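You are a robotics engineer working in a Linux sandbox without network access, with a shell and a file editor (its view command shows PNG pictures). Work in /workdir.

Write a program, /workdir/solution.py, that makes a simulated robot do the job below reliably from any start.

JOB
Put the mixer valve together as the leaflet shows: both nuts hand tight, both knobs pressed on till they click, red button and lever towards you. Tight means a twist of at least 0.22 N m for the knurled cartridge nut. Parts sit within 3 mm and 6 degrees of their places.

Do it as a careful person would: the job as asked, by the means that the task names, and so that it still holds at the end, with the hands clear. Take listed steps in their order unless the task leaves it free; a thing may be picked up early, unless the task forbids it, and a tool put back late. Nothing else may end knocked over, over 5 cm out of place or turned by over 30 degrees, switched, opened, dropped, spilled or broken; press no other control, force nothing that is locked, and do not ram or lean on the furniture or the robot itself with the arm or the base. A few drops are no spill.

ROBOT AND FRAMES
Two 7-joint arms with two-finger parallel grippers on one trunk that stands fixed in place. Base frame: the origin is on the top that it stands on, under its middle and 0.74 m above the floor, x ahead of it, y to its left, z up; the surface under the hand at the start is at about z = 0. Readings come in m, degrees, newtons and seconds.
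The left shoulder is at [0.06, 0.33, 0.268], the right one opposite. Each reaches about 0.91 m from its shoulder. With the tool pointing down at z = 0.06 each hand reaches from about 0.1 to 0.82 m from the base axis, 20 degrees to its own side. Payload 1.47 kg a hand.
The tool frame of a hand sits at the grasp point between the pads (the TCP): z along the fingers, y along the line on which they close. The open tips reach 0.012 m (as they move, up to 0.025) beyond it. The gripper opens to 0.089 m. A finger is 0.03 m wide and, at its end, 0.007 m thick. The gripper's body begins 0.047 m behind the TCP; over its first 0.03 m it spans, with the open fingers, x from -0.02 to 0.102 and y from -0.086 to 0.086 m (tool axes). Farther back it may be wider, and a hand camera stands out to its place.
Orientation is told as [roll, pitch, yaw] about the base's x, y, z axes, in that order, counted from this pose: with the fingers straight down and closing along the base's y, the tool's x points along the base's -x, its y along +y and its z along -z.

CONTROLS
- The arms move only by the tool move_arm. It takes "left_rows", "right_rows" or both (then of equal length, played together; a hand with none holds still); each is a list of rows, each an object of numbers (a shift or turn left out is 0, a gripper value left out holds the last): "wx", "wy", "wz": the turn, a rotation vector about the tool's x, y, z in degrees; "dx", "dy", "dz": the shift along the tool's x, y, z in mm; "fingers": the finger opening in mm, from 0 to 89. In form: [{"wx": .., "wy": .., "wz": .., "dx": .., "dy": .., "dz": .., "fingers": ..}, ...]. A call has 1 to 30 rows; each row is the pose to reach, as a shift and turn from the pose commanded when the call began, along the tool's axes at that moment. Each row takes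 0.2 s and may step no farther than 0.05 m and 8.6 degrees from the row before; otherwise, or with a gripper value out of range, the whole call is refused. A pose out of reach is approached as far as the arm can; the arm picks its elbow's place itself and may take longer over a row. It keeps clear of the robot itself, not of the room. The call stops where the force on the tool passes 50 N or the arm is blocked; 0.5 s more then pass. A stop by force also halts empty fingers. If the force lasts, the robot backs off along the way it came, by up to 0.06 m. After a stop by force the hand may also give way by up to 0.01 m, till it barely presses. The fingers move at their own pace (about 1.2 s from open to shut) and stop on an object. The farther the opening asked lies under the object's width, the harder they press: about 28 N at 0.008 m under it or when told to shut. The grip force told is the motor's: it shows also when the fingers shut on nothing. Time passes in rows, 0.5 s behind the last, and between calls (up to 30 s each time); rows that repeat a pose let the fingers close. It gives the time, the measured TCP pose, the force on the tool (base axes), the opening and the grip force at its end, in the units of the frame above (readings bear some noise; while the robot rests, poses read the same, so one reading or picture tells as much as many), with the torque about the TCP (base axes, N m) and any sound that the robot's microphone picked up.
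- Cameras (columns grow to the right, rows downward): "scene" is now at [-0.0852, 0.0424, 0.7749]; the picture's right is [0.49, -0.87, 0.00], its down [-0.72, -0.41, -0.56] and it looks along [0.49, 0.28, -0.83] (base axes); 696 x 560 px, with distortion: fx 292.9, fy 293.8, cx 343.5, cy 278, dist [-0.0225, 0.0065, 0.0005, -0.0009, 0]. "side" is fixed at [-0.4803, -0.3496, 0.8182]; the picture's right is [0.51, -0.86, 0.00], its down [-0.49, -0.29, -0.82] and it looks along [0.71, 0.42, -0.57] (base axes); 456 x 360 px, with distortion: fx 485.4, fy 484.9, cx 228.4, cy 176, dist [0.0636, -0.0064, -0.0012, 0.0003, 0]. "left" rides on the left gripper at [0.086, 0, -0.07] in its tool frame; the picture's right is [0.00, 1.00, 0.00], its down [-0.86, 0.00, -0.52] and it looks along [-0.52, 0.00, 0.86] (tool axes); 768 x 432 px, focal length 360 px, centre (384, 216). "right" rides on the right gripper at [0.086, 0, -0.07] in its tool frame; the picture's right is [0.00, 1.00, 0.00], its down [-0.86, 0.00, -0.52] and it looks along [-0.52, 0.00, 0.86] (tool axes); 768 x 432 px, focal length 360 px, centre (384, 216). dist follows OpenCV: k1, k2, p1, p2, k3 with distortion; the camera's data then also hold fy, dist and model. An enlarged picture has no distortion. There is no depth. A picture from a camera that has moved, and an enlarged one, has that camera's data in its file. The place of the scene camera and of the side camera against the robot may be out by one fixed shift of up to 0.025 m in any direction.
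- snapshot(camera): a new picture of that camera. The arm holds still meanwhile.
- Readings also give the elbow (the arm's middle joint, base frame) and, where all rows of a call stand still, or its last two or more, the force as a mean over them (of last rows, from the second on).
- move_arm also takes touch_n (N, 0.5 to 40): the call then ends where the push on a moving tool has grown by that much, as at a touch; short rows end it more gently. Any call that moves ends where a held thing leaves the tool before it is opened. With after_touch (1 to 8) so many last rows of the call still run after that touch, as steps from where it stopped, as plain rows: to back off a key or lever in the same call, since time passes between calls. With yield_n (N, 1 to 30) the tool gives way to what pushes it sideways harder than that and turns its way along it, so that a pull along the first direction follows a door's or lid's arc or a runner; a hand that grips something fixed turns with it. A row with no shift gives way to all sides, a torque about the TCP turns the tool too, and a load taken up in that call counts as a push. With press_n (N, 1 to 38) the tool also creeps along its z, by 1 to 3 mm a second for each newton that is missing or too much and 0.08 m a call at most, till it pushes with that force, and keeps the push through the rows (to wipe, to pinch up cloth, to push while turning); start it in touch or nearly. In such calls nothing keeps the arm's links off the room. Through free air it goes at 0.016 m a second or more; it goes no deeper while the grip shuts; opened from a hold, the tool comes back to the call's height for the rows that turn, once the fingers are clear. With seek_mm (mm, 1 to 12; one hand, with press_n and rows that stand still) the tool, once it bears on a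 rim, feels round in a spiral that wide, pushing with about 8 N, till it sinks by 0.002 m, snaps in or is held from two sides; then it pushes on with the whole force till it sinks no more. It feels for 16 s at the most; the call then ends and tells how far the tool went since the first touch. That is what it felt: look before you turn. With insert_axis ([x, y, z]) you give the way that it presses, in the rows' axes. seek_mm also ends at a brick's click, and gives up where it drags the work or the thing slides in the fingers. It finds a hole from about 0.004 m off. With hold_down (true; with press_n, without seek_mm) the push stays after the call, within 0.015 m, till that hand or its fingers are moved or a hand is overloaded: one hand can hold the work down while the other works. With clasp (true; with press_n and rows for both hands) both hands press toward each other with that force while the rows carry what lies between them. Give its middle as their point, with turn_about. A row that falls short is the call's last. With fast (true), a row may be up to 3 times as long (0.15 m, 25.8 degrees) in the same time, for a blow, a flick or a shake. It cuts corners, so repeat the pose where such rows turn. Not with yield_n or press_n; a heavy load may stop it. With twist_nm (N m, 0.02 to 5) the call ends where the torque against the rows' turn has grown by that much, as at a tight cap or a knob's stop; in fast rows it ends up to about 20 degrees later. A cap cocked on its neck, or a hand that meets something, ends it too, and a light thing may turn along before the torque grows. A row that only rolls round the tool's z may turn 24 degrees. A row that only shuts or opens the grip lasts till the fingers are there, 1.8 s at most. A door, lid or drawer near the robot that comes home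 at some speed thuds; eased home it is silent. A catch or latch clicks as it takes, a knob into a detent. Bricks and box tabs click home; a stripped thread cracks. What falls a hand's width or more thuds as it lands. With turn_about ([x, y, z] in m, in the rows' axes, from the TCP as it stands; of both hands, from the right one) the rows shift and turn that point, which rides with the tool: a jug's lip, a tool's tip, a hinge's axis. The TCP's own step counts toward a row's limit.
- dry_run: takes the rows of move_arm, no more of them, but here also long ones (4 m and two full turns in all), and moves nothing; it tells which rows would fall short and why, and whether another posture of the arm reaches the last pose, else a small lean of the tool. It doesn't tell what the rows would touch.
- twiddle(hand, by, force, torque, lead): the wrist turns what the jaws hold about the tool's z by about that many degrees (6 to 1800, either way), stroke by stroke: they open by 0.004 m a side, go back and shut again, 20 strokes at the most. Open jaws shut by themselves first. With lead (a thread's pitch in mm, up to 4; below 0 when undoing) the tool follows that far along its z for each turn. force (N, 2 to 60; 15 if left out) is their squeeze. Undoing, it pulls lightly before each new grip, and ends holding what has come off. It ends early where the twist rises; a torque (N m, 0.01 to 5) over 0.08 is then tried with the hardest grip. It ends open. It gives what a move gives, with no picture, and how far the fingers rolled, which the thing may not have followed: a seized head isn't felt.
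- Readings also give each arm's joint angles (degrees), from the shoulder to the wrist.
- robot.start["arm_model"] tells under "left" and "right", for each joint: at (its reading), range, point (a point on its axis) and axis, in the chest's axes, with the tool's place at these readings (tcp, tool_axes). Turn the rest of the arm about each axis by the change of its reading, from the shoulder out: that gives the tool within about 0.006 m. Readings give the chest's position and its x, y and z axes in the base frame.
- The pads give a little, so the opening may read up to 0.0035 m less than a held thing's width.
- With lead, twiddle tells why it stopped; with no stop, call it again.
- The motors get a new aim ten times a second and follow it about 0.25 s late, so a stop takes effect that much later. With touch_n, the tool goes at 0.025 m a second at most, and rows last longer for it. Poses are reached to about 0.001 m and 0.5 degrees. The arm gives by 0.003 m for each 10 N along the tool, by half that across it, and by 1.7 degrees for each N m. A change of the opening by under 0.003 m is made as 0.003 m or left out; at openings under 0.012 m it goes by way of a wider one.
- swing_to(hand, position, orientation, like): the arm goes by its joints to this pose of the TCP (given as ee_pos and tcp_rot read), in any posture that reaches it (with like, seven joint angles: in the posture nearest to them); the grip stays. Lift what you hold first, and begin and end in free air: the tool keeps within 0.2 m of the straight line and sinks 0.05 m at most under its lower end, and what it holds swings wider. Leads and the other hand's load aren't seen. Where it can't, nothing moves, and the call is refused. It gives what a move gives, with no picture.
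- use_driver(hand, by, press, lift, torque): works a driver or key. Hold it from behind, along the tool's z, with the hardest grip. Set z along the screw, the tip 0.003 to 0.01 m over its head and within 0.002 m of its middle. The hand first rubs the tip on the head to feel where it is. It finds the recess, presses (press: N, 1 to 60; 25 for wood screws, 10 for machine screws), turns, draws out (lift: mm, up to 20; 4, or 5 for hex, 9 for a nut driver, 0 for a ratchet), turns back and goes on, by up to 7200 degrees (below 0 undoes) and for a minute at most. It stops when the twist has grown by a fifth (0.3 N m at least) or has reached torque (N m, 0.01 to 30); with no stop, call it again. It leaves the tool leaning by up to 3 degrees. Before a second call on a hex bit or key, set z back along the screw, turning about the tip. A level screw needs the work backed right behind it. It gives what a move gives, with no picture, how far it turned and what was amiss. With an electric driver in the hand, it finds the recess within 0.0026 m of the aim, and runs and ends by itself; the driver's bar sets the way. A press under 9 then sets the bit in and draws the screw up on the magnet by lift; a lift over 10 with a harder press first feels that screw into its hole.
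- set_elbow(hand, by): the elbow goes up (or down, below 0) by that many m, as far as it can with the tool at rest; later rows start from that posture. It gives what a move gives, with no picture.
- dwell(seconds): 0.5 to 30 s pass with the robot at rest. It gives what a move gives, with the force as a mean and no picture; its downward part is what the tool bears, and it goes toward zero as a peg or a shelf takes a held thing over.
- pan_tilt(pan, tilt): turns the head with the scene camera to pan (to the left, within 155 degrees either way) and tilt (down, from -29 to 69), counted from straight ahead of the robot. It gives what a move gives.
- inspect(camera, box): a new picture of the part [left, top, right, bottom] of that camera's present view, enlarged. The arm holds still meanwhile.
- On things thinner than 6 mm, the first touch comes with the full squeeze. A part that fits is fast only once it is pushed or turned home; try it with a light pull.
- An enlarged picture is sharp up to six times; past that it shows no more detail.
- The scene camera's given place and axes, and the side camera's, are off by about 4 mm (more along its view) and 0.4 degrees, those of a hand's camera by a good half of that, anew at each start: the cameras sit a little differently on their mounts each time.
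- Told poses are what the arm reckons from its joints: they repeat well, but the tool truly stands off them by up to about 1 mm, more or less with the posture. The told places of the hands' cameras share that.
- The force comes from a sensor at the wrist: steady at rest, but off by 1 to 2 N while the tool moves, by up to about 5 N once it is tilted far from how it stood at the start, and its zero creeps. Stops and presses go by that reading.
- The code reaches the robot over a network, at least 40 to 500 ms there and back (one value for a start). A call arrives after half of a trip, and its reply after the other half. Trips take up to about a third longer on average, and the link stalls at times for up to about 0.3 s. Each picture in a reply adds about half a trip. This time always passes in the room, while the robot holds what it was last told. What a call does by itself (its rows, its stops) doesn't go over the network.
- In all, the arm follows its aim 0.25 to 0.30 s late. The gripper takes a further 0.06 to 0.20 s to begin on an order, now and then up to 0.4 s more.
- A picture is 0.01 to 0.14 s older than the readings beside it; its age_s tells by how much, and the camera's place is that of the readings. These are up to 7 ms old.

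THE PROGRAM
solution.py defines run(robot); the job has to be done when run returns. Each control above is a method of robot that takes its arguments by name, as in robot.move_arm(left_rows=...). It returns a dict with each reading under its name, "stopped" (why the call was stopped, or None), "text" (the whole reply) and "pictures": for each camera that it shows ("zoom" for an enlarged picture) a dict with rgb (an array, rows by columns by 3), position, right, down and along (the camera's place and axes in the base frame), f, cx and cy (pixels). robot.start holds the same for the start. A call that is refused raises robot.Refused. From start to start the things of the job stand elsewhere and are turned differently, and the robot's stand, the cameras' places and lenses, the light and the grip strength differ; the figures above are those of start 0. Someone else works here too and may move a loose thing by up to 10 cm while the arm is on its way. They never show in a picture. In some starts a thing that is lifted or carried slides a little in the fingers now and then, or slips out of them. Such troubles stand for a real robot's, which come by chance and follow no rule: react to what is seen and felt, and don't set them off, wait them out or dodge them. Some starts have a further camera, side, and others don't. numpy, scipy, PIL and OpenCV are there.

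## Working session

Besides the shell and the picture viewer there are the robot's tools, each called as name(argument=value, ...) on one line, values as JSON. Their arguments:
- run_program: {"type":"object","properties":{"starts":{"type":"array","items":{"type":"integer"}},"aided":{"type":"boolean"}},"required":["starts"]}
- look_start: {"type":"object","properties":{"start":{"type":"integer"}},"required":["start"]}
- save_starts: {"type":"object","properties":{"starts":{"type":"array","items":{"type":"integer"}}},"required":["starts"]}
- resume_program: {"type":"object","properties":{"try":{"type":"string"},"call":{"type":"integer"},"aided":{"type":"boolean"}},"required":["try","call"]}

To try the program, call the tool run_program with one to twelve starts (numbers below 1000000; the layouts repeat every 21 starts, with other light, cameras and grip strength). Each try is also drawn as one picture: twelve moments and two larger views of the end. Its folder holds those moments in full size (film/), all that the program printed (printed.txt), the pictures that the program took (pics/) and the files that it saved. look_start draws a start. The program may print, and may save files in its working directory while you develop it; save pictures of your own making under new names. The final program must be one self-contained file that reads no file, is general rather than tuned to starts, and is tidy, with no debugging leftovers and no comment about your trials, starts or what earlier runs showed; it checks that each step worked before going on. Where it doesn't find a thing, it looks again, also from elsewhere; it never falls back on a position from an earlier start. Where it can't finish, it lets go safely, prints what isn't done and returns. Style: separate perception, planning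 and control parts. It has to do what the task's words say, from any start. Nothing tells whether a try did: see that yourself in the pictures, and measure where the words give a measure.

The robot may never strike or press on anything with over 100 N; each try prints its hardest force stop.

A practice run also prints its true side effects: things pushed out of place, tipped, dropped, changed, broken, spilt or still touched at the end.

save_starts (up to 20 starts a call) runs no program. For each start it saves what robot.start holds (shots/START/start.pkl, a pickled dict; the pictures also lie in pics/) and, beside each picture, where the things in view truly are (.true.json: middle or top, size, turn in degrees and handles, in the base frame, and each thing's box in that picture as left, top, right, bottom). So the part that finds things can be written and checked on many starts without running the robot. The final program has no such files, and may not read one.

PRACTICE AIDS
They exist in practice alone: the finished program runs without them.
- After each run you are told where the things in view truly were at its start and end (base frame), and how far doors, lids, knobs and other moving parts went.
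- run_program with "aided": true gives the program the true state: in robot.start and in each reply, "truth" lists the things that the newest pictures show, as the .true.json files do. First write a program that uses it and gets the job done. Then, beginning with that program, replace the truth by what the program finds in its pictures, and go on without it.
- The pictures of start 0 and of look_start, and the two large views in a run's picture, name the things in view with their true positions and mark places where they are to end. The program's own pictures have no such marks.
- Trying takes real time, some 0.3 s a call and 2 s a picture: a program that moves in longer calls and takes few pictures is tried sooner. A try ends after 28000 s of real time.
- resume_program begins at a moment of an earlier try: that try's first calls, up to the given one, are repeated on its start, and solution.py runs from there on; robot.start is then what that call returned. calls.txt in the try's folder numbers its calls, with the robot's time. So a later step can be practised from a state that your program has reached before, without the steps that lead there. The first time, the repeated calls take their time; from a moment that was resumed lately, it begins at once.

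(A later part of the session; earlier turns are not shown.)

```bash
cd /workdir; cat src/g_*.py
```

```text
# =============================================================================
# Planning: ways to hold a part
# =============================================================================

DETOUR = 70.0  # the cost of setting a part down and taking it anew
MOST_LEAN = 53.0  # of the tool from the vertical


@dataclass
class Grips:
    """Tool poses in a part's frame that hold it across one width."""
    poses: np.ndarray
    costs: np.ndarray
    width: float

    def only(self, rows):
        return Grips(self.poses[rows], self.costs[rows], self.width)

    def spun(self, turns):
        return Grips(np.vstack([pose @ self.poses for pose in turns]), np.tile(self.costs, len(turns)), self.width)

    @property
    def openings(self):
        return self.width + SPARE, self.width

    def balls(self, pose):
        """The hand's balls, open and shut, with the part at a pose."""
        return carried(pose @ self.poses, np.vstack([hand_balls(opening) for opening in self.openings]))


def top_grip(kind, spin, along=0.0, rise=0.0):
    """The tool pose that holds a part from straight above, in the part's frame."""
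    return shift(along, 0, kind.tips + rise + finger_reach(kind.width)) @ turn(z=spin) @ DOWN


def top_grips(kind, rises):
    """The grips in which a part can go onto the valve."""
    spin, along, rise = np.array(list(itertools.product(kind.spins, kind.alongs, rises))).T
    costs = 0.3 * abs(along) + 3 * rise + 0.1 * abs(wrap(2 * (spin - kind.spins[0]))) * (kind.turns > 1)
    return Grips(np.array([top_grip(kind, *choice) for choice in zip(spin, along, rise)]), costs, kind.width)


def side_grips(kind, width, bottom, top):
    """Grips across a stretch of a part, from all directions. The longer the pads touch it, the better."""
    tip = finger_reach(width)
    spots = np.array([shift(x, 0, z) for x in range(-20, 21, 4) for z in np.arange(bottom - 15.5, top + 16, 2)])
    poses = np.vstack([spots @ DOWN @ turn(y=lean) @ shift(z=-tip) for lean in range(-165, 181, 15)])
    line = carried(inv(poses), np.outer(np.arange(bottom + 0.5, top), [0, 0, 1, 0]))
    aside, depth = abs(line[..., 0]), tip - line[..., 2]
    margins = np.clip(np.minimum(14.5 - aside, depth) / 5, 0, 1) * (depth < 30)
    touch = margins.sum(1)
    sound = (touch > 3) & ~((aside < 20) & (depth > 34)).any(1)
    grips = Grips(poses, 3 * np.maximum(14 - touch, 0), width).only(sound)
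    spins = kind.spins if kind is PLATE else range(0, 360, 15)
    return grips.spun([shift(along) @ turn(z=spin) for along in kind.alongs for spin in spins])


def end_grips(kind):
    """Grips between a round part's foot and its top."""
    length = kind.core.high[2]
    poses = [shift(z=length / 2) @ turn(x=side) @ shift(x, 0, depth - finger_reach(length))
             for side in (90, -90) for x in (-9, 0, 9) for depth in (5, 9)]
    return Grips(np.array(poses), np.full(len(poses), 20.0), length).spun([turn(z=s) for s in range(0, 360, 15)])


@lru_cache(maxsize=None)
def other_grips(kind):
    """The grips in which a part can only be turned over or moved."""
    return [side_grips(kind, *band) for band in kind.bands] + ([] if kind is PLATE else [end_grips(kind)])


def best_stances(kind, grips, most_lean, margin):
    """For each grip: the direction in the part that points up when it is set down as near upright as may be,
    and how often it then has to be taken again."""
    backs = -grips.poses[:, :3, 2]
    sides = backs * [1, 1, 0] + [1e-6, 0, 0]
    balls = swollen(grips.balls(shift()), 8)
    ups, takes = np.tile(UP, (len(backs), 1)), np.full(len(backs), np.inf)
    stances_open = [(UP, 1), (-UP, 1 if kind.reversible else 3), (sides / norm(sides, axis=1)[:, None], 2)]
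    for up, count in stances_open[:1 if kind is PLATE else 3]:
        up = np.broadcast_to(up, backs.shape)
        floor, core_floor = ((up @ body.corners.T).min(1) for body in (kind.body, kind.core))
        hand_floor = ((balls[..., :3] * up[:, None]).sum(-1) - balls[..., 3]).min(1)
        fits = ((backs * up).sum(1) > np.cos(np.radians(most_lean))) & (hand_floor > floor + margin)
        fits &= (floor > core_floor - 2.5) & (count < takes)
        ups[fits], takes[fits] = up[fits], count
    return ups, takes


def squared(part):
    """The part's pose; a round one is turned about its axis so that grips line up with the level."""
    axis, body = part.pose[:3, 2], part.kind.body
    if part.kind.turns > 1:
        return part.pose
    axis = -axis if part.kind.reversible and axis[2] < 0 else axis
    tilt = np.degrees(np.arccos(np.clip(axis[2], -1, 1)))
    stance = turn(z=heading(axis)) @ turn(y=tilt) @ turn(z=-15 * round(heading(axis) / 15))
    return shift(*part.middle) @ stance @ shift(*-body.middle)


def usable(part, grips):
    """The grips that come from above, keep off the bench and meet nothing that sticks out of the part."""
    grips = grips.only((part.pose @ grips.poses)[:, 2, 2] < -np.cos(np.radians(MOST_LEAN)))
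    grips = grips.only(lowest(swollen(grips.balls(part.pose), 6)) > 1)
    corners = part.kind.body.corners
    x, y, z, _ = np.moveaxis(carried(inv(grips.poses), np.c_[corners, np.zeros(len(corners))]), -1, 0)
    in_the_way = (abs(y) > grips.width / 2 + 0.8) & (abs(x) < 17) & (z < finger_reach(grips.width) + 1.5)
    return grips.only(~in_the_way.any(1))


def shortlist(part, grips, things):
    """For each direction of the hand the best grip that keeps clear of things, with the cost of further detours."""
    grips = usable(part, grips)
    leans = np.degrees(np.arccos(np.clip(-(part.pose @ grips.poses)[:, 2, 2], -1, 1)))
    grips.costs = grips.costs + 0.4 * leans + 3 * DETOUR * (best_stances(part.kind, grips, MOST_LEAN, 1)[1] - 1)
    grips = grips.only(np.isfinite(grips.costs))
    balls = grips.balls(part.pose)
    room = room_round(balls.reshape(-1, 4), things).reshape(balls.shape[:2]).min(1, initial=AMPLE)
    order = np.argsort(grips.costs + cramped(room))
    order = order[room[order] > 0.5]
    return grips.only(order[np.unique(grips.poses[order, :3, :3].round(2) + 0.0, axis=0, return_index=True)[1]])


# =============================================================================
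# Planning: grasps, placings and views
# =============================================================================

TWISTS = ((0, 0), (35, 14), (-35, 14), (70, 40), (-70, 40))  # of the upper arm, with their costs
BACK_OFF = 90.0  # from a grasp up to the pose that looks at it
HOVER = 135.0  # height of a part's foot while it is carried over the valve


@dataclass
class Approach:
    """A straight way for one arm from a pose in free air down to a working pose."""
    arm: object
    high: np.ndarray
    low: np.ndarray
    angles: np.ndarray  # at the high pose
    low_angles: np.ndarray
    cost: float
    width: float = 0.0  # of the part between the pads
    direct: bool = False  # whether the part can go to its place in this grip

    @property
    def at_hand(self):
        return abs(self.angles - self.arm.angles).max() < 20


def cramped(room):
    return 40 * np.exp(-np.maximum(room, 0) / 8)


def rate(world, arm, lows, highs, costs, openings, without=(), only_best=True):
    """The approach for each pair of poses, or None where there is none (or a better one is known)."""
    kin, gaps = arm.kin, world.clearance(arm, without, column(world.other(arm)))
    tool = np.vstack([hand_balls(opening) for opening in openings])
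    found = [None] * len(lows)
    best = np.full(len(lows), np.inf)
    for twist, penalty in TWISTS:
        rows = np.flatnonzero(costs + penalty < (best.min(initial=np.inf) if only_best else best))
        if not len(rows):
            break
        low = kin.solve(lows[rows], kin.seeds(lows[rows], np.add(PLAIN, [0, 0, twist, 0, 0, 0, 0])))
        rows, low = rows[kin.slack(low) > 7], low[kin.slack(low) > 7]
        high = kin.solve(highs[rows], low)
        sound = (kin.slack(high) > 7) & (abs(high - low).max(1) < 45) & (abs(low[:, 4]) < 100) & ~arm.shuns(high)
        rows, low, high = rows[sound], low[sound], high[sound]
        if not len(rows):
            continue
        room = np.full(len(rows), AMPLE)
        for share in (0, 0.15, 0.5, 1):
            balls = swollen(kin.balls(low + share * (high - low), tool), 3)
            room = np.minimum(room, np.minimum(gaps(balls), lowest(balls[:, balls[0, :, 3] > BULKY])))
        total = (costs[rows] + penalty + cramped(room)
                 + 25 * np.exp((7 - np.minimum(kin.slack(low), kin.slack(high))) / 8)
                 + 0.06 * norm((high - arm.angles) * JOINT_COSTS, axis=1) + 15 * (abs(high - arm.angles).max(1) >= 20))
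        for k in np.flatnonzero((room > 0.5) & (total < best[rows])):
            row = rows[k]
            best[row], found[row] = total[k], Approach(arm, highs[row], lows[row], high[k], low[k], total[k])
    return found


def cheapest(approaches):
    return min((a for a in approaches if a), key=lambda a: a.cost, default=None)


def rate_on_valve(world, arm, lows, foot, opening, **options):
    """Approaches from above to tool poses at a part whose foot is at a height on the valve."""
    return rate(world, arm, lows, shift(z=HOVER - foot) @ lows, np.zeros(len(lows)), [opening], **options)


def plan_placing(world, arm, kind, hold, seat):
    """The best way to bring a held part, at `hold` in the tool frame, to its seat."""
    spins = range(0, 360, 15) if kind.turns == 1 else [0]
    lows = np.array([seat @ turn(z=spin) @ inv(hold) for spin in spins])
    return cheapest(rate_on_valve(world, arm, lows, seat[2, 3], kind.width + 6))


def plan_fastening(world, part, tool, opening):
    """The best way for either hand to a tool pose on a part, in the valve's frame, turned in any way."""
    turns = np.array([tool @ turn(z=spin) for spin in range(0, 360, 15)])
    return cheapest(approach for arm in world.arms for approach in rate_on_valve(
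        world, arm, arm.valve @ turns, part.pose[2, 3], opening, without=[part]))


def placing_costs(world, arm, kind, grips, seat):
    """What it takes to seat a part in each grip; infinite where it can't be done."""
    if kind.turns == 1:
        placings = [plan_placing(world, arm, kind, inv(top_grip(kind, 0)), seat)] * len(grips.poses)
    else:
        placings = rate_on_valve(world, arm, seat @ grips.poses, seat[2, 3], kind.width + 6, only_best=False)
    return np.array([placing.cost if placing else np.inf for placing in placings])


def looking_poses(part, lows):
    """Poses behind the grasps from which the hand's camera has the whole part in view."""
    highs = lows @ shift(z=-BACK_OFF)
    if part.kind is PLATE:
        highs[:, :3, 3] += highs[:, :3, 0] * ((inv(highs) @ np.r_[part.middle, 1])[:, :1] + 25)
    return highs


def plan_grasp(world, part, seat, without=()):
    """The best approach of either arm to a part; with a seat, one that brings it there in the fewest steps."""
    without, kind, found = (part, *without), part.kind, []
    part = Part(kind, squared(part))

    def consider(arm, grips, detours):
        lows = part.pose @ grips.poses
        approaches = rate(world, arm, lows, looking_poses(part, lows), grips.costs + detours, grips.openings, without)
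        for approach, detour in zip(approaches, detours):
            if approach:
                approach.width, approach.direct = grips.width, detour < DETOUR
                found.append(approach)

    grips = usable(part, top_grips(kind, (0, 2, 4) if tilt_of(part.pose) > 2 else (0,)))
    for arm in world.arms if len(grips.poses) else ():
        placing = np.full(len(grips.poses), np.inf) if seat is None else placing_costs(world, arm, kind, grips, seat)
        consider(arm, grips, np.minimum(0.4 * placing, DETOUR))
    if not found or cheapest(found).cost > DETOUR + 30:
        for grips in other_grips(kind):
            grips = shortlist(part, grips, world.things(without))
            for arm in world.arms:
                consider(arm, grips, np.full(len(grips.poses), DETOUR))
    return cheapest(found)


def plan_set_down(world, arm, shunned):
    """The best way to set the held part on a free spot near the valve, away from the shunned points."""
    kind, hold = arm.load.kind, arm.load.pose
    grip = Grips(inv(hold)[None], np.zeros(1), arm.span)
    up = best_stances(kind, grip, MOST_LEAN + 12, -2.5)[0][0]
    stance = turn(y=-np.degrees(np.arccos(up[2]))) @ turn(z=-heading(up))
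    stance = shift(*-apply(stance, kind.core.middle)[:2], -Part(kind, stance).bottom) @ stance
    spots = level_grid(world.valve @ shift(y=-110), 330, 210, 20).reshape(-1, 3)
    poses = [shift(*spot) @ turn(z=yaw_of(world.valve)) for spot in spots]
    balls = carried(np.array(poses), part_balls(Part(kind, stance)))
    room = room_round(balls.reshape(-1, 4), world.things(), 90).reshape(balls.shape[:2]).min(1)
    reach = cdist(spots, [a.kin.base for a in world.arms])
    costs = -0.6 * room + 0.03 * norm(spots - place(world.valve), axis=1) + 0.3 * np.maximum(360 - reach.min(1), 0)
    costs += 0.4 * np.maximum(200 - spots[:, 0], 0)  # beside the trunk the arms are hemmed in
    for point in shunned:
        costs[norm(spots - point * [1, 1, 0], axis=1) < 60 + kind.body.size] = np.inf
    order = [k for k in np.argsort(costs) if room[k] > 12 and np.isfinite(costs[k])]
    spins = range(0, 360, 180 if kind is PLATE else 30)
    for batch in (order[:20], order[20:200:5]):
        lows = np.array([poses[k] @ turn(z=spin) @ stance @ inv(hold) for k in batch for spin in spins])
        approach = batch and cheapest(rate(world, arm, lows, lows @ shift(z=-BACK_OFF),
                                           np.repeat(costs[batch], len(spins)), grip.openings))
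        if approach:
            return approach
    return None


def plan_valve_view(world, arm, wrist):
    """A pose that looks down on the valve, with the wrist near an angle."""
    point = apply(world.valve, [0, 0, 155])
    turns = np.arange(-45, 46, 15)
    facing = heading(point - arm.kin.base) - 180 - arm.kin.side * wrist
    poses = np.array([upright_tool(point, facing + angle) @ shift(15) for angle in turns])
    return cheapest(rate(world, arm, poses, poses, 0.5 * abs(turns), [arm.opening]))


def plan_part_view(world, part, earlier=()):
    """A pose of either hand that looks down on a part, from another side than the earlier eyes."""
    height, aside, yaw = np.array(list(itertools.product((125, 180), (20, 75, 130), range(0, 360, 30)))).T
    poses = np.array([upright_tool(part.middle + h * UP, y) @ shift(x) for h, x, y in zip(height, aside, yaw)])
    points = apply(part.pose, part.kind.body.corners[::8])
    found = []
    for arm in world.arms:
        eyes, fixed = (poses @ arm.mount)[:, :3, 3], column(world.other(arm))
        hidden = np.array([1 - world.visible(eye, points, fixed).mean() for eye in eyes])
        costs = 0.2 * (height - 125) + 0.2 * aside + 120 * hidden
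        for eye in earlier:
            costs += 0.6 * np.maximum(120 - norm(eyes - eye, axis=1), 0)
        found += rate(world, arm, poses, poses, costs, [arm.opening])
    return cheapest(found)


def plan_search_view(world, spots, chances):
    """The pose of either hand from which its camera sees the likeliest spots."""
    likeliest = np.argsort(-chances)[:400]
    spots, chances = spots[likeliest], chances[likeliest] / chances[likeliest].sum()
    best = None
    for arm in world.arms:
        angles = stations(arm.kin, ((230, 300), (420, 260), (600, 240)), (-135, -45, 45, 135))
        balls, fixed = arm.kin.balls(angles, arm.tool_balls()), column(world.other(arm))
        clear = (world.clearance(arm, other_balls=fixed)(balls) > 30) & ~arm.shuns(angles)
        for posture, pose, own in zip(angles[clear], arm.kin.poses(angles[clear]), balls[clear]):
            camera = pose @ arm.mount
            seen = arm.frames(camera, spots) & (norm(spots - place(camera), axis=1) < 500)
            way = 0.0004 * norm((posture - arm.angles) * JOINT_COSTS)
            if best is None or way - chances[seen].sum() < best.cost:
                seen[seen] = world.visible(place(camera), spots[seen], np.vstack([own, fixed]))
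                best = cheapest([best, Approach(arm, pose, pose, posture, posture, way - chances[seen].sum())])
    return best
```

```bash
cd /workdir; cat src/h_*.py; cat src/c_*.py
```

```text
# =============================================================================
# Control: one arm with its camera
# =============================================================================

ROW_KEYS = ("dx", "dy", "dz", "wx", "wy", "wz")


class Setback(Exception):
    """A step went wrong and can be tried again."""


class Slipped(Setback):
    """The held part has left the fingers."""

    def __init__(self, part):
        super().__init__(f"the {part.kind.name} slipped from the fingers")
        self.part = part


class GiveUp(Exception):
    """The job can't be finished."""


def camera_pose(picture):
    return frame(picture["right"], picture["down"], picture["along"], 1000 * np.array(picture["position"]))


def as_view(picture, wood=None):
    return View(picture["rgb"], camera_pose(picture), picture["f"], (picture["cx"], picture["cy"]), wood)


class Arm:
    def __init__(self, robot, hand):
        self.robot, self.hand = robot, hand
        self.kin = Kinematics(robot.start, hand)
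        self.load = None  # the held part, with its pose in the tool frame
        self.span = 0.0  # its width between the pads
        self.valve = None  # the valve's pose as this arm reckons it
        self.shunned = []  # postures that it couldn't get to
        self.clicked = False
        self.read(robot.start)
        self.lens = as_view(robot.start["pictures"][hand])
        self.mount = inv(self.pose) @ self.lens.pose

    # -- state ----------------------------------------------------------------

    def read(self, reply):
        self.pose = shift(*1000 * np.array(reply[f"{self.hand}_ee_pos"]))
        self.pose[:3, :3] = Rotation.from_euler("xyz", reply[f"{self.hand}_tcp_rot"], degrees=True).as_matrix()
        self.pose = self.pose @ DOWN
        self.angles = np.array(reply[f"{self.hand}_joint angles"], float)
        self.opening = 1000 * reply[f"{self.hand}_width"]
        self.stopped = reply["stopped"] or ""
        self.clicked |= any(sound in str(reply.get("heard")) for sound in ("snap", "click"))
        if self.load and (self.opening < self.span - 5 or "left the tool" in self.stopped):
            part, self.load = self.held(), None
            raise Slipped(part)

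    def shuns(self, angles):
        return (cdist(angles * JOINT_COSTS, np.reshape(self.shunned, (-1, 7)) * JOINT_COSTS) < 12).any(1)

    def tool_balls(self):
        return np.vstack([hand_balls(self.opening)] + ([part_balls(self.load)] if self.load else []))

    def balls(self):
        return self.kin.balls(self.angles, self.tool_balls())[0]

    def held(self):
        """The held part in the base frame."""
        return Part(self.load.kind, self.pose @ self.load.pose)

    # -- camera ---------------------------------------------------------------

    def frames(self, camera, points):
        """Which points the camera would have in its picture from a pose."""
        return self.lens.covers(self.lens.posed(camera).project(points), 25)

    def look(self, point=None, radius=0.0):
        """A picture of the whole view, or an enlarged one round a point."""
        if point is None:
            picture = self.robot.snapshot(camera=self.hand)["pictures"][self.hand]
        else:
            lens = self.lens.posed(self.pose @ self.mount)
            half = lens.extent * np.clip(radius * lens.density(point) / lens.extent[1], 1 / 12, 1 / 2)
            middle = np.clip(lens.project(point), half, lens.extent - half)
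            box = np.round(np.r_[middle - half, middle + half]).astype(int).tolist()
            picture = self.robot.inspect(camera=self.hand, box=box)["pictures"]["zoom"]
        return as_view(picture, self.lens.wood).posed(self.pose @ self.mount)

    # -- motion ---------------------------------------------------------------

    def play(self, rows, **options):
        try:
            self.read(self.robot.move_arm(**{f"{self.hand}_rows": rows}, **options))
        except self.robot.Refused as refusal:
            raise Setback(f"the {self.hand} arm can't make that move: {refusal}")

    def glide(self, pose, step=25.0, **options):
        """Goes straight to a pose, `step` mm a row; tells whether nothing stopped it."""
        six = as_six(inv(self.pose) @ pose)
        count = int(np.clip(np.ceil(max(norm(six[:3]) / step, norm(six[3:]) / 6)), 1, 30))
        self.play([dict(zip(ROW_KEYS, (six * k / count).tolist())) for k in range(1, count + 1)], **options)
        return not self.stopped

    def grip(self, opening):
        self.play([{"fingers": float(opening)}])

    def let_go(self, opening):
        self.load = None
        self.grip(opening)

    def swing(self, angles):
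        pose = self.kin.poses(angles)[0]
        orientation = Rotation.from_matrix((pose @ inv(DOWN))[:3, :3]).as_euler("xyz", degrees=True)
        try:
            self.read(self.robot.swing_to(hand=self.hand, position=(place(pose) / 1000).tolist(),
                                          orientation=orientation.tolist(), like=angles.tolist()))
        except self.robot.Refused as refusal:
            self.stopped = str(refusal)
        if self.stopped:
            self.shunned.append(angles)
            raise Setback(f"the {self.hand} arm can't go that way: {self.stopped}")

    def follow(self, route):
        for one, other in zip(route, route[1:]):
            if abs(other - one).max() > 0.2:
                for stop in swings(self.kin, one, other):
                    self.swing(stop)

    def twiddle(self, by, lead, torque):
        """Turns what is between the jaws; tells how far, and whether the twist rose to the torque."""
        reply = self.robot.twiddle(hand=self.hand, by=by, force=25, torque=torque, lead=lead)
        self.read(reply)
        return abs(reply["fingers rolled"]), "rose to the torque" in self.stopped
# =============================================================================
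# Perception: pictures and model matching
# =============================================================================


def ramp(values, zero, one):
    return np.clip((values - zero) / (one - zero), 0, 1)


def tones(rgb):
    """Redness, yellowness and lightness, on a logarithmic scale."""
    r, g, b = np.moveaxis(np.log(rgb.astype(np.float32) + 12), -1, 0)
    return np.stack([r - g, g - b, (r + g) / 2], axis=-1)


class View:
    """A picture with its pinhole camera. `wood` holds the bench's tones in that camera."""

    def __init__(self, rgb, pose, focal, centre, wood):
        self.rgb, self.pose, self.focal, self.centre, self.wood = rgb, pose, focal, np.asarray(centre), wood
        self.eye = place(pose)
        self.extent = np.array(rgb.shape[1::-1])

    def posed(self, pose):
        return View(self.rgb, pose, self.focal, self.centre, self.wood)

    def pixels(self, seen):
        """Where points of the camera's frame fall in the picture."""
        return seen[..., :2] / np.maximum(seen[..., 2:], 1) * self.focal + self.centre

    def project(self, points):
        return self.pixels(apply(inv(self.pose), points))

    def covers(self, pixels, border=2):
        return ((pixels > border) & (pixels < self.extent - border)).all(-1)

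    def density(self, point):
        """Pixels per mm at a point."""
        return self.focal / max(apply(inv(self.pose), point)[2], 1)

    def near(self, point, radius, grain):
        """The picture as a camera at the same spot would take it, aimed at a point, at `grain` mm a pixel."""
        ahead = (point - self.eye) / norm(point - self.eye)
        down = np.cross(ahead, self.pose[:3, 0])
        pose = frame(np.cross(down, ahead), down, ahead, self.eye)
        finer = int(np.clip(np.ceil(self.density(point) * grain - 0.2), 1, 4))
        half, focal = int(radius / grain) + 4, norm(point - self.eye) / grain
        rays = np.array([[1, 0, 0.5 - half * finer], [0, 1, 0.5 - half * finer], [0, 0, focal * finer]])
        lens = np.array([[self.focal, 0, self.centre[0] - 0.5], [0, self.focal, self.centre[1] - 0.5], [0, 0, 1]])
        rgb = cv2.warpPerspective(self.rgb, lens @ self.pose[:3, :3].T @ pose[:3, :3] @ rays, (2 * half * finer,) * 2,
                                  flags=cv2.INTER_LINEAR | cv2.WARP_INVERSE_MAP, borderValue=(0, 0, 0))
        rgb = cv2.resize(rgb, (2 * half, 2 * half), interpolation=cv2.INTER_AREA)
        return View(rgb, pose, focal, (half, half), self.wood)

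    def sample(self, points):
        """The colours at a grid of points; black where the picture ends."""
        pixels = (self.project(points) - 0.5).astype(np.float32)
        return cv2.remap(self.rgb, pixels[..., 0], pixels[..., 1], cv2.INTER_LINEAR)

    @cached_property
    def smooth(self):
        return cv2.GaussianBlur(np.log(self.rgb.astype(np.float32) + 20), (0, 0), 1.0)

    @cached_property
    def edges(self):
        """Edge strength from 0 to 1, as a complex number whose phase is twice the edge's direction."""
        shades = cv2.GaussianBlur(tones(self.rgb), (0, 0), 0.8) * np.float32([1.5, 1.5, 1])
        slope = (cv2.Scharr(shades, -1, 1, 0) + 1j * cv2.Scharr(shades, -1, 0, 1)) / 32
        square = (slope * slope).sum(-1)
        known = cv2.erode(self.rgb.any(-1).astype(np.uint8), np.ones((5, 5), np.uint8))
        return (known * square / (abs(square) + 0.04 ** 2)).astype(np.complex64)

    @cached_property
    def paints(self):
        return paint_maps(self.rgb, self.wood)


def stitch(tiles, focal):
    """One view from enlarged parts of a camera's picture."""
    low = np.min([-t.centre * focal / t.focal for t in tiles], axis=0)
    high = np.max([(t.extent - t.centre) * focal / t.focal for t in tiles], axis=0)
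    width, height = np.ceil(high - low).astype(int)
    rgb = np.zeros((height, width, 3), np.uint8)
    for tile in tiles:
        k = focal / tile.focal
        warp = np.c_[k * np.eye(2), k * (0.5 - tile.centre) - low - 0.5]
        cv2.warpAffine(tile.rgb, warp, (width, height), rgb, borderMode=cv2.BORDER_TRANSPARENT)
    return View(rgb, tiles[0].pose, focal, -low, tiles[0].wood)


def paint_maps(rgb, wood):
    """How well each pixel fits each paint, from 0 to 1."""
    red, yellow, light = np.moveaxis(tones(rgb) - wood.astype(np.float32), -1, 0)
    warmth = yellow + red
    maps = [ramp(red - 0.3 * np.maximum(yellow, 0), 0.15, 0.4),
            ramp(-warmth, 0.75, 1.05),
            ramp(yellow, 0.1, 0.3) * ramp(red, 0.35, 0.2),
            ramp(-yellow, 0.04, 0.16) * ramp(-warmth, 1.05, 0.8) * ramp(red, 0.2, 0.05) * ramp(light, -1.2, -0.8),
            ramp(-light, 0.3, 0.8)]
    return np.array(maps) * rgb.any(-1)


def edge_points(view, body, pose, screens, most=10000):
    """The body's edges in sight, in its own frame. `screens` lists (body, pose) that may hide some."""
    return unscreened(view, body.edges_from(apply(inv(pose), view.eye), most), pose, screens)


def unscreened(view, table, pose, screens):
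    for screen, screen_pose in screens:
        back = inv(screen_pose)
        table = table[~screen.blocks(apply(back @ pose, table[:, :3]), apply(back, view.eye))]
    return table


def edge_normals(view, placement, table):
    """The pixels of edge points and the directions across the edges there."""
    pixels = view.pixels(apply(placement, table[:, :3]))
    along = view.pixels(apply(placement, table[:, :3] + 0.1 * table[:, 6:9])) - pixels
    return pixels, along[:, ::-1] * [1, -1] / (norm(along, axis=1)[:, None] + 1e-9)


def match(view, body, pose, offsets, screens=(), most=260):
    """How well the edges and the paints fit, each from 0 to 1, with the body shifted by each offset."""
    placement = inv(view.pose) @ pose
    moves = (offsets @ view.pose[:3, :3]).astype(np.float32)

    def cells(points):
        x, y, z = apply(placement, points).astype(np.float32).T[:, :, None] + moves.T[:, None]
        zoom = np.float32(view.focal) / np.maximum(z, 1)
        column = np.clip(x * zoom + np.float32(view.centre[0]), 0, int(view.extent[0]) - 1).astype(np.int32)
        row = np.clip(y * zoom + np.float32(view.centre[1]), 0, int(view.extent[1]) - 1).astype(np.int32)
        return row * int(view.extent[0]) + column

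    edges = edge_points(view, body, pose, screens, most)
    skin = unscreened(view, body.skin_from(apply(inv(pose), view.eye), pose[2, :3], most // 6), pose, screens)
    if len(edges) < 8:
        return np.zeros((2, len(offsets)))
    across = edge_normals(view, placement, edges)[1] @ [1, -1j]
    edge_fit = ((across ** 2).astype(np.complex64) @ view.edges.ravel()[cells(edges[:, :3])]).real / len(edges)
    paint_fit, weights = np.full(len(offsets), -0.1), 0.1
    for paint in np.unique(skin[:, 6]).astype(int):
        points = skin[skin[:, 6] == paint, :3]
        weight = min(len(points), 12)
        paint_fit = paint_fit + weight * np.log(0.1 + 0.9 * view.paints[paint].ravel()[cells(points)].mean(0))
        weights += weight
    return np.array([np.maximum(edge_fit, 0), np.exp(paint_fit / weights)])


def best_match(view, body, poses, offsets, screens=(), most=260):
    """The best score over poses and offsets, and its pose."""
    best = (-1.0, None)
    for pose in poses:
        edge_fit, paint_fit = match(view, body, pose, offsets, screens, most)
        scores = np.sqrt((edge_fit + 0.02) * paint_fit)
        k = scores.argmax()
        if scores[k] > best[0]:
            best = (float(scores[k]), shift(*offsets[k]) @ pose)
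    return best


def nearest_edges(view, pixels, normals, window):
    """How far off the strongest nearby edge lies along each normal, and its strength."""
    steps = np.arange(-window - 1, window + 1.01, 0.5)
    profile = 0
    for side in (-1.5, 0, 1.5):
        start = pixels - 0.5 + side * normals[:, ::-1] * [-1, 1]
        grid = (start[:, None] + steps[:, None] * normals[:, None]).astype(np.float32)
        profile = profile + cv2.remap(view.smooth, grid[..., 0], grid[..., 1], cv2.INTER_LINEAR,
                                      borderMode=cv2.BORDER_REPLICATE) / 3
    slope = norm(profile[:, 2:] - profile[:, :-2], axis=2)
    before, here, after = slope[:, :-2], slope[:, 1:-1], slope[:, 2:]
    merit = np.sqrt(here) * ((here > before) & (here >= after)) * np.exp(-(steps[2:-2] / window) ** 2)
    pick = np.arange(len(pixels)), merit.argmax(1)
    bend = np.minimum(before[pick] - 2 * here[pick] + after[pick], -1e-9)
    found = merit[pick] > 0
    return (steps[2:-2][pick[1]] + 0.25 * (before[pick] - after[pick]) / bend) * found, here[pick] * found


def fit_edges(views, body, placement, sigma, screens=(), windows=(2.0, 1.2, 0.7, 0.45, 0.45), start=0.0):
    """The parameters that lay the body's edges on those in the pictures.

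    placement(x, view) gives the poses of the camera and of the body; sigma tells how far each
    parameter may stray from zero; windows are the search widths in mm, round by round.
    """
    sigma = np.asarray(sigma, float)
    x = np.zeros(len(sigma)) + start
    free = np.flatnonzero(sigma)
    tables = []
    for view in views:
        camera, pose = placement(x, view)
        tables.append(edge_points(view.posed(camera), body, pose, screens))

    def in_camera(x, view):
        camera, pose = placement(x, view)
        return inv(camera) @ pose

    for window in windows:
        slopes, gaps, weights, scales = [], [], [], []
        for view, table in zip(views, tables):
            seen = in_camera(x, view)
            pixels, normals = edge_normals(view, seen, table)
            inside = view.covers(pixels, 4)
            if inside.sum() < 8:
                continue
            points, pixels, normals = table[inside, :3], pixels[inside], normals[inside]
            width = max(1.5, window * view.focal / np.median(apply(seen, points)[:, 2]))
            gap, strength = nearest_edges(view, pixels, normals, width)
            moved = [view.pixels(apply(in_camera(x + 0.01 * np.eye(len(x))[k], view), points)) for k in free]
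            slopes.append(np.column_stack([((m - pixels) * normals).sum(1) / 0.01 for m in moved]))
            gaps.append(gap)
            weights.append(ramp(strength, 0.008, 0.04) * min(1, 60 / len(gap)))
            scales.append(np.full(len(gap), width / 3))
        if not gaps:
            break
        slope, gap, weight, scale = (np.concatenate(a) for a in (slopes, gaps, weights, scales))
        step, prior = np.zeros(len(free)), sigma[free] ** -2
        for _ in range(6):
            robust = weight / (scale ** 2 + (gap - slope @ step) ** 2)
            pull = slope.T @ (robust * gap) - prior * x[free]
            step = np.linalg.solve(slope.T * robust @ slope + np.diag(prior), pull)
        x[free] += step
    return x


def refine(view, body, pose, sigma, screens=(), axes=shift(), **options):
    """The body's pose after a fit; sigma holds shifts and turns about its middle, along the given axes."""
    pivot = shift(*apply(pose, body.middle) - place(axes)) @ axes

    def moved(x):
        return pivot @ nudge(x) @ inv(pivot) @ pose

    return moved(fit_edges([view], body, lambda x, _: (view.pose, moved(x)), sigma, screens, **options))
```

```bash
cd /workdir; cat src/i_*.py
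```

```text
# =============================================================================
# The job: keeping track of the bench
# =============================================================================


def persist(action, tries):
    """Repeats an action until it goes without a setback."""
    for _ in range(tries):
        try:
            return action()
        except Setback as setback:
            reason = setback
    raise GiveUp(reason)


def window_round(part):
    return shift(*part.middle[:2]), 165, 165


class Lookout:
    """Uses the cameras to learn where things are, and moves the arms for that."""

    def __init__(self, robot):
        self.robot = robot
        self.arms = [Arm(robot, "left"), Arm(robot, "right")]
        self.world = World(self.arms, *self.find_station())
        self.wanted = [step.kind for step in STEPS]
        self.astray = set()  # kinds of which a part may lie in any stance
        self.phantoms = []  # parts that turned out not to be there
        self.spots = self.chances = None  # places on the bench, and how likely a missing part is at each

    # -- moving about ---------------------------------------------------------

    def travel(self, approach):
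        """Brings an arm to the top of an approach; the other one steps aside."""
        if approach is None:
            raise Setback("no arm can get there")
        routes = plan_travel(self.world, approach)
        if routes is None:
            approach.arm.shunned.append(approach.angles)
            raise Setback("there is no free way")
        self.world.other(approach.arm).follow(routes[0])
        approach.arm.follow(routes[1])
        return approach.arm

    def park(self, arm, merit):
        for rest in rests(self.world, arm, merit)[:4]:
            route = plan_route(self.world, arm, rest, 25)
            if route is not None:
                return arm.follow(route)

    # -- the fixed cameras ----------------------------------------------------

    def mosaic(self, camera):
        """A fixed camera's whole view, from nine enlarged parts."""
        extent = as_view(self.robot.start["pictures"][camera]).extent
        corners = [np.array([column, row]) * extent * 0.325 for row in range(3) for column in range(3)]
        boxes = [np.r_[corner, corner + 0.35 * extent].astype(int).tolist() for corner in corners]
        tiles = [as_view(self.robot.inspect(camera=camera, box=box)["pictures"]["zoom"]) for box in boxes]
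        view = stitch(tiles, tiles[4].focal)
        view.wood = wood_tones(view, level_grid(shift(230), 150, 250, 5))
        return view

    def wide_views(self):
        yield self.mosaic("scene")
        if "side" in self.robot.start["pictures"]:
            yield self.mosaic("side")
        pan, tilt = self.robot.start["head pan, tilt"]
        for aside in (-35, 35, 0):
            self.robot.pan_tilt(pan=pan + aside, tilt=tilt)
            for arm in self.arms:
                arm.glide(turn(z=-4 * arm.kin.side) @ shift(z=30) @ arm.pose, touch_n=8)
            yield self.mosaic("scene")

    def find_station(self):
        """The poses of the valve, the leaflet and the wall."""
        for view in self.wide_views():
            score, valve = find_valve(view)
            if score > SURE:
                score, leaflet = find_leaflet(view, valve)
                if score > LIKELY:
                    return valve, leaflet, find_wall(view, valve, leaflet)
        raise GiveUp("I can't see the valve and its leaflet")

    def overview(self):
        """Looks over the whole bench with the scene camera, past the arms."""
        eye = place(camera_pose(self.robot.start["pictures"]["scene"]))
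        shares = self.chances / self.chances.sum()
        for arm in self.arms:
            self.park(arm, lambda stack: np.array([-900 * shares @ behind_balls(eye, self.spots, b) for b in stack]))
        view = align_to_valve(self.mosaic("scene"), self.world.valve)
        score, leaflet = find_leaflet(view, self.world.valve)
        if score > SURE:
            self.world.leaflet = leaflet
        self.observe(view, self.bench())

    # -- the hands' cameras ---------------------------------------------------

    def calibrate(self, arm):
        """Measures the empty valve from three sides, which also tells how the hand's camera sits."""
        world, views = self.world, []
        for wrist in sorted([-110, 0, 110], reverse=arm.angles[6] > 0):
            self.travel(plan_valve_view(world, arm, wrist))
            if not views:
                view = arm.look()
                arm.lens.wood = view.wood = wood_tones(view, level_grid(world.valve, 300, 200, 5))
                score, valve = find_valve_closely(view, world.valve)
                if score < 0.28:
                    raise Setback("the valve isn't where it seemed to be")
            views.append(arm.look(apply(valve, [0, 0, 60]), 52 + 38 * abs(arm.pose[:3, 0] @ valve[:3, 0])))
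        error, valve = fit_mount(views, valve)
        if np.median([score_of(view.posed(view.pose @ error), VALVE_TOP, valve) for view in views]) < LIKELY:
            raise Setback("the pictures of the valve don't agree")
        arm.mount, arm.valve = arm.mount @ error, valve
        correction = valve @ inv(world.valve)
        world.valve, world.leaflet, world.wall = valve, correction @ world.leaflet, correction @ world.wall

    def prepare(self):
        for arm in self.arms:
            persist(lambda: self.calibrate(arm), 4)
        spots = level_grid(self.world.valve @ shift(y=-40), 625, 400, 25, 10).reshape(-1, 3)
        self.spots = spots[room_round(np.c_[spots, np.zeros(len(spots))], self.world.fixtures()) > 5]
        self.chances = np.exp(-(norm(self.spots - place(self.world.valve), axis=1) / 450) ** 4)
        persist(self.overview, 3)

    def bench(self):
        """The window in which parts are looked for: its middle and its half sides."""
        return (self.world.valve @ shift(y=-50), *((640, 410) if self.astray else (510, 345)))

    def observe(self, view, window, expected=()):
        """Brings the list of loose parts up to date within a window, where some may be expected."""
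        def visible(points):
            near_enough = norm(points - view.eye, axis=-1) < view.focal / 0.5
            return view.covers(view.project(points)) & near_enough & world.visible(view.eye, points)

        def covered(points):
            inside = abs(apply(inv(window[0]), points)[:, :2]) < np.array(window[1:]) - 15
            return inside.all(1) & visible(points)

        def sorted_out(found):
            for part, phantom in itertools.product(found, self.phantoms):
                if part.kind is phantom.kind and norm(part.middle - phantom.middle) < 25:
                    part.score *= 0.87
            return [part for part in found if part.score > LIKELY]

        world, grid = self.world, level_grid(*window, 3)
        kinds = [kind for kind in KINDS if kind in self.wanted]
        parts = [part for part in world.loose if not covered(part_balls(part)[:, :3]).all()]
        parts += sorted_out([part for kind in kinds for part in find_standing(view, kind, grid, visible)])
        for kind in [kind for kind in kinds if kind in self.astray]:
            others = [part for part in best_apart(parts, self.wanted) if part.kind is not kind and part.score > 0.68]
            hints = [np.r_[p.middle[:2], p.bottom * (p.bottom > 30)] for p in expected if p.kind is kind]
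            parts += sorted_out(list(find_strays(view, kind, grid, visible, world.screens(), others, hints)))
        world.loose = best_apart(parts, self.wanted)
        self.chances[covered(self.spots)] *= 0.15

    def examine(self, arm, part):
        """Looks closely at a part under the hand; gives it anew, or None if it isn't there."""
        world, kind = self.world, part.kind
        world.loose = [other for other in world.loose if other is not part]
        self.observe(arm.look(), window_round(part), [part])
        guesses = [other for other in world.loose if other.kind is kind and norm(other.middle - part.middle) < 30]
        world.loose = [other for other in world.loose if other not in guesses]
        if kind in self.astray or not guesses:
            guesses.append(part)
        screens = world.screens() + [other.shape for other in world.loose if apart(other.pose, part.pose) < 120]
        view = arm.look(guesses[0].middle, kind.body.size + (22 if kind in self.astray else 8))
        fit = max((refind(view, guess, screens) for guess in guesses),
                  key=lambda fit: evidence(view, *fit.shape, fit.score, screens))
        if fit.score > SURE:
            world.loose = [other for other in world.loose if not overlap(other, fit)] + [fit]
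            return fit
        self.refute(part)
        return None

    def inspect_seat(self, arm, step):
        """The step's part on or over its seat, or None; where it doesn't look right, it looks from other sides."""
        world, kind = self.world, step.kind
        home, eyes, fits = Part(kind, step.seat(world.valve)), [], []
        for _ in range(3):
            arm = arm or self.travel(plan_part_view(world, home, eyes))
            seat = step.seat(arm.valve)
            view = arm.look(apply(seat, kind.body.middle) + 8 * UP, kind.body.size + 18)
            fits.append(find_on_seat(view, kind, seat, world.screens(arm.valve)))
            fits[-1].pose = world.valve @ inv(arm.valve) @ fits[-1].pose
            if fits[-1].score > 0.65 and step.holds(world.valve, fits[-1]):
                break
            arm, eyes = None, eyes + [view.eye]
        world.loose = [part for part in world.loose if part.kind is not kind or apart(part.pose, home.pose) > 20]
        fit = max(fits, key=lambda fit: fit.score + 0.1 * step.holds(world.valve, fit))
        if fit.score < 0.6:
            return None
        world.loose.append(fit)
        return fit

    def refute(self, part):
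        """Notes that a part isn't where it seemed to be."""
        self.world.loose = [other for other in self.world.loose if other is not part]
        self.phantoms.append(part)
        self.suspect(part.middle, 110)

    def suspect(self, point, spread):
        """Notes that a part has gone missing near a point."""
        distance = norm((self.spots - point)[:, :2], axis=1) / spread
        self.chances = np.maximum(self.chances, 0.01) + np.exp(-distance ** 2) + 0.15 * np.exp(-distance / 1.5)

    def search(self):
        """Takes one more look at where a missing part is likeliest to be."""
        arm = self.travel(plan_search_view(self.world, self.spots, self.chances))
        self.observe(arm.look(), self.bench())

    def known(self, kind):
        return [part for part in self.world.loose if part.kind is kind]


# =============================================================================
# The job: handling the parts
# =============================================================================

TOUCH = 4.0  # N


class Handler:
    """Finds parts, takes them, and sets them down to turn them over or to make room."""

    def __init__(self, lookout):
        self.lookout, self.world = lookout, lookout.world

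    def grasp(self, approach, part):
        """Goes down an approach, closes on the part and lifts it."""
        arm, kind = approach.arm, part.kind
        arm.grip(approach.width + SPARE)
        if arm.glide(approach.low @ shift(z=-45), touch_n=TOUCH) and arm.glide(approach.low, 4, touch_n=TOUCH):
            arm.grip(0)
            if abs(arm.opening - approach.width) < 2.5:
                hold = inv(arm.pose) @ squared(part)
                arm.load, arm.span = Part(kind, shift(y=-apply(hold, kind.core.middle)[1]) @ hold), arm.opening
                self.world.loose.remove(part)
            else:
                arm.grip(approach.width + SPARE)
        if arm.load and (tilt_of(arm.pose) < 170 or part.bottom > 30):
            arm.glide(shift(z=20 if part.bottom < 30 else max(20, HOVER - part.bottom)) @ arm.pose, 8)
        if not arm.load or part.bottom < 30:
            arm.glide(approach.low @ shift(z=-BACK_OFF), 15)
        if not arm.load:
            self.lookout.refute(part)
            self.lookout.observe(arm.look(), window_round(part))
            raise Setback(f"the fingers missed the {kind.name}")

    def take(self, part, seat):
        """Looks at a part closely and takes it; gives the approach, or None if that didn't come about."""
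        world, kind = self.world, part.kind
        approach = None if kind in self.lookout.astray else plan_grasp(world, part, seat)
        for _ in range(5):
            if approach:
                approach.arm.grip(approach.width + SPARE)
            arm = self.lookout.travel(approach or plan_part_view(world, part))
            part = self.lookout.examine(arm, part)
            if part is None:
                return None
            approach = plan_grasp(world, part, seat)
            if approach is None:
                return self.make_room(part)
            if approach.arm is arm and approach.at_hand:
                self.grasp(approach, part)
                return approach
        raise Setback(f"the {kind.name} can't be reached")

    def make_room(self, part):
        """Moves away the neighbour that keeps the fingers from a part."""
        for other in sorted(self.world.loose, key=lambda p: norm(p.middle - part.middle))[1:4]:
            if plan_grasp(self.world, part, None, [other]) and plan_grasp(self.world, other, None):
                return self.move_aside(other, [part.middle])
        self.lookout.refute(part)
        raise Setback(f"the {part.kind.name} can't be reached")

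    def move_aside(self, part, shunned):
        approach = self.take(part, None)
        if approach:
            self.set_down(approach.arm, shunned)

    def set_down(self, arm, shunned=()):
        """Sets the held part on a free spot, as near upright as the grip allows."""
        shunned = list(shunned)
        for _ in range(3):
            self.measure_load(arm)
            approach = plan_set_down(self.world, arm, shunned)
            self.lookout.travel(approach)
            planned = arm.load.pose
            self.measure_load(arm)
            low = approach.low @ planned @ inv(arm.load.pose)
            if arm.glide(shift(z=15) @ low, touch_n=TOUCH):
                arm.glide(shift(z=-10) @ low, 1.5, touch_n=TOUCH)
            part = arm.held()
            if part.bottom < 7:
                arm.let_go(arm.span + SPARE)
                self.world.loose.append(Part(part.kind, shift(z=-part.bottom) @ part.pose, 1.0))
                if tilt_of(part.pose) > 10 or tilt_of(arm.pose) < 170:
                    self.lookout.astray.add(part.kind)
                arm.glide(arm.pose @ shift(z=-BACK_OFF), 10)
                return
            arm.glide(approach.high)
            shunned.append(part.middle)
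        raise Setback(f"there is no free spot for the {arm.load.kind.name}")

    def measure_load(self, arm):
        part = arm.held()
        view = arm.look(part.middle, part.kind.body.size + 10)
        fit = find_in_hand(view, part, arm.pose, arm.opening)
        if fit.score > 0.35:
            arm.load = Part(part.kind, inv(arm.pose) @ fit.pose)

    def find(self, kind):
        """A loose part of a kind; it looks for one if none is known."""
        lookout = self.lookout
        for look in range(16):
            if lookout.known(kind):
                return max(lookout.known(kind), key=lambda part: part.score + (part.bottom > 30))
            covers = lookout.known(PLATE)
            if look == 3:
                lookout.astray.add(kind)
            if look == 6 and covers and kind.body.high[2] < 20:
                self.move_aside(covers[0], [covers[0].middle])
                lookout.suspect(covers[0].middle, 80)
            if look in (4, 11):
                lookout.overview()
            else:
                lookout.search()
        raise GiveUp(f"I can't find the {kind.name}")

    def fetch(self, kind, seat):
        """Gives an arm that holds a part in a grip that suits its seat."""
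        for _ in range(10):
            for arm in self.world.arms:
                if arm.load:
                    self.set_down(arm)
            approach = self.take(self.find(kind), seat)
            if approach and approach.direct:
                return approach.arm
        raise Setback(f"I can't get hold of the {kind.name}")


# =============================================================================
# The job: the leaflet's steps
# =============================================================================


@dataclass
class Step:
    name: str
    kind: Kind
    along: float  # where on the valve
    foot: float  # height of the part's foot when it is home
    rest: float  # ... when it is merely put on
    entry: float  # ... when it may first touch
    push: float = 5.0  # the force that puts it on, in N

    def seat(self, valve, foot=None):
        return valve @ shift(self.along, 0, self.foot if foot is None else foot)

    def holds(self, valve, part, foot=None):
        """Whether a part sits straight on the seat, no higher than it rests there or than a given height."""
        off = inv(self.seat(valve, self.rest if foot is None else foot)) @ squared(part)
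        straight = tilt_of(off) < 4.5 and (part.kind.turns == 1 or abs(yaw_of(off)) < 4)
        return part.kind is self.kind and straight and norm(off[:2, 3]) < 3.2 and off[2, 3] < 3


STEPS = (Step("white cartridge into the hot bore", WHITE, -BORE_X, 48, 48, 73, 14),
         Step("blue cartridge into the cold bore", FLOW, BORE_X, 48, 48, 73, 14),
         Step("nut on the hot side", NUTS, -BORE_X, 66, 70.3, 84),
         Step("nut on the cold side", NUTS, BORE_X, 66, 70.3, 84),
         Step("stop ring on the white cartridge", RING, -BORE_X, 82, 82, 91),
         Step("sleeve on the hot side", SLEEVES, -BORE_X, 48, 48, 83),
         Step("sleeve on the cold side", SLEEVES, BORE_X, 48, 48, 83),
         Step("face plate", PLATE, 0, 68, 68, 93),
         Step("temperature knob", KNOB, -BORE_X, 94, 95, 111, 10),
         Step("lever knob", LEVER, BORE_X, 94, 95, 111, 10))
NUT_PITCH = 1.5
NUT_TORQUE = 0.35  # N m; well above the 0.22 that counts as tight
GIVE = 0.7  # how far the arm yields, in mm for each N


class Fitter:
    """Fits the parts to the valve."""

    def __init__(self, lookout):
        self.lookout, self.world, self.handler = lookout, lookout.world, Handler(lookout)
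        self.dropped = None  # a part that fell and hasn't been looked for yet

    def aim(self, arm, step, foot):
        """The tool pose that puts the held part upright over its seat, with its foot at a height."""
        seat = step.seat(arm.valve, foot)
        if step.kind.turns == 1:
            seat = seat @ turn(z=yaw_of(inv(seat) @ arm.held().pose))
        return seat @ inv(arm.load.pose)

    def push(self, arm, step, pose):
        return arm.glide(shift(z=-4 - GIVE * step.push) @ pose, 2, touch_n=step.push)

    def insert(self, arm, step):
        """Lowers the held part until it rests where it belongs, and lets go of it."""
        self.lookout.travel(plan_placing(self.world, arm, step.kind, arm.load.pose, step.seat(arm.valve)))
        for attempt in range(4):
            self.handler.measure_load(arm)
            arm.glide(self.aim(arm, step, HOVER - 12), 8)
            if arm.glide(self.aim(arm, step, step.entry + 3), 5, touch_n=TOUCH):
                self.push(arm, step, self.aim(arm, step, step.rest))
            if attempt and arm.held().bottom > step.rest + 2:
                arm.play([{"dz": 0.0}] * 3, press_n=8, seek_mm=2 + attempt)
                self.push(arm, step, shift(z=step.rest - arm.held().bottom) @ arm.pose)
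            foot = arm.held().bottom
            if foot < step.rest + 2:
                arm.let_go(step.kind.width + 9)
            arm.glide(shift(z=HOVER - foot) @ arm.pose, 12)
            if not arm.load:
                return
        raise Setback(f"the {step.kind.name} doesn't go on")

    def reach(self, part, tool, opening):
        """Brings a hand over a part on the valve; gives its approach to a tool pose in the valve's frame."""
        approach = plan_fastening(self.world, part, tool, opening)
        if approach:
            approach.arm.grip(opening)
        self.lookout.travel(approach)
        return approach

    def screw(self, step, nut):
        """Turns the nut down until it is tight; gives the arm. A nut that binds early is taken off again."""
        approach = self.reach(nut, step.seat(shift(), nut.bottom) @ top_grip(NUTS, 0), NUTS.width + SPARE)
        arm, turned_by, tight = approach.arm, 0.0, False
        if arm.glide(approach.low, 5, touch_n=TOUCH):
            while not tight and turned_by < 2000:
                angle, tight = arm.twiddle(720, NUT_PITCH, NUT_TORQUE)
                turned_by += max(angle, 90)
        early = tight and turned_by < 0.4 * 360 * (nut.bottom - step.foot - 1) / NUT_PITCH
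        if early:
            arm.twiddle(-turned_by - 360, -NUT_PITCH, 2 * NUT_TORQUE)
        arm.grip(NUTS.width + SPARE)
        arm.glide(shift(z=HOVER - step.foot) @ arm.pose, 12)
        if early or not tight:
            raise Setback("the nut doesn't run down")
        return arm

    def press(self, step, knob):
        """Presses on the knob's top with shut fingers, clear of its button, until it clicks; gives the arm."""
        top = step.seat(shift()) @ shift(0, 6, BARE_KNOB.high[2] + finger_reach(0)) @ DOWN
        approach = self.reach(knob, top, 0)
        arm = approach.arm
        arm.glide(shift(z=6) @ approach.low, 8, touch_n=TOUCH)
        for force in (24, 30, 36):
            if not any(a.clicked for a in self.world.arms):
                arm.glide(shift(z=-10 - GIVE * force) @ approach.low, 3, touch_n=force)
        home = any(a.clicked for a in self.world.arms) or arm.pose[2, 3] < approach.low[2, 3] + 1
        arm.glide(approach.high, 12)
        arm.grip(step.kind.width + SPARE)
        if not home:
            raise Setback(f"the {step.kind.name} doesn't click")
        return arm

    def track_down(self, step):
        """Looks for a part that fell: on the seats under it, then round about."""
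        lookout, part = self.lookout, self.dropped
        lookout.astray.add(part.kind)
        for arm in self.world.arms:
            arm.grip(70)
        for other in STEPS:
            if part.kind is step.kind is other.kind and other not in STEPS[:STEPS.index(step)] \
                    and apart(part.pose, other.seat(self.world.valve)) < 40:
                lookout.inspect_seat(None, other)
        self.dropped = None
        lookout.suspect(part.middle, 110)
        for _ in range(3):
            if len(lookout.known(part.kind)) < lookout.wanted.count(part.kind):
                lookout.search()

    def fit(self, step):
        """One attempt at a step, from whatever state the last one left."""
        lookout, valve = self.lookout, self.world.valve
        if self.dropped:
            self.track_down(step)
        part = next((part for part in lookout.known(step.kind) if step.holds(valve, part)), None)
        if part is None:
            arm = self.handler.fetch(step.kind, step.seat(valve))
            for each in self.world.arms:
                each.clicked = False
            self.insert(arm, step)
            part = self.confirm(arm, step, step.rest)
        if step.kind is NUTS:
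            part = self.confirm(self.screw(step, part), step, step.foot)
        elif step.kind in (KNOB, LEVER):
            part = self.confirm(self.press(step, part), step, step.foot)
        self.world.loose.remove(part)
        self.world.mounted.append(Part(step.kind, step.seat(valve)))
        lookout.wanted.remove(step.kind)

    def confirm(self, arm, step, foot):
        """The step's part, seen to sit on its seat with its foot at a height."""
        part = self.lookout.inspect_seat(arm, step)
        if part is None:
            self.dropped = Part(step.kind, step.seat(self.world.valve))
        if part is None or not step.holds(self.world.valve, part, foot):
            self.lookout.astray.add(step.kind)
            raise Setback(f"the {step.kind.name} isn't home")
        return part

    def carry_out(self, step):
        def attempt():
            for arm in self.world.arms:
                del arm.shunned[:-3]
            try:
                self.fit(step)
            except Slipped as slip:
                self.dropped = slip.part
                raise

        persist(attempt, 12)
        for arm in self.world.arms:
            arm.shunned.clear()

    def withdraw(self):
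        """Puts down what the hands still hold, and takes them clear of the valve."""
        valve = np.array([[*apply(self.world.valve, [0, 0, 60]), 140]])

        def attempt():
            for arm in self.world.arms:
                if arm.load:
                    self.handler.set_down(arm)
                self.lookout.park(arm, lambda balls: np.minimum(ball_gaps(balls, valve), 120))

        persist(attempt, 4)


def run(robot):
    left, fitter = list(STEPS), None
    try:
        lookout = Lookout(robot)
        lookout.prepare()
        fitter = Fitter(lookout)
        while left:
            fitter.carry_out(left[0])
            left.pop(0)
    except (GiveUp, Setback) as reason:
        print(f"Stopped: {reason}. Not done: {', '.join(step.name for step in left)}.")
    try:
        if fitter:
            fitter.withdraw()
    except GiveUp as reason:
        print(f"The hands may not be clear: {reason}.")
    if not left:
        print("The mixer valve is assembled.")
```

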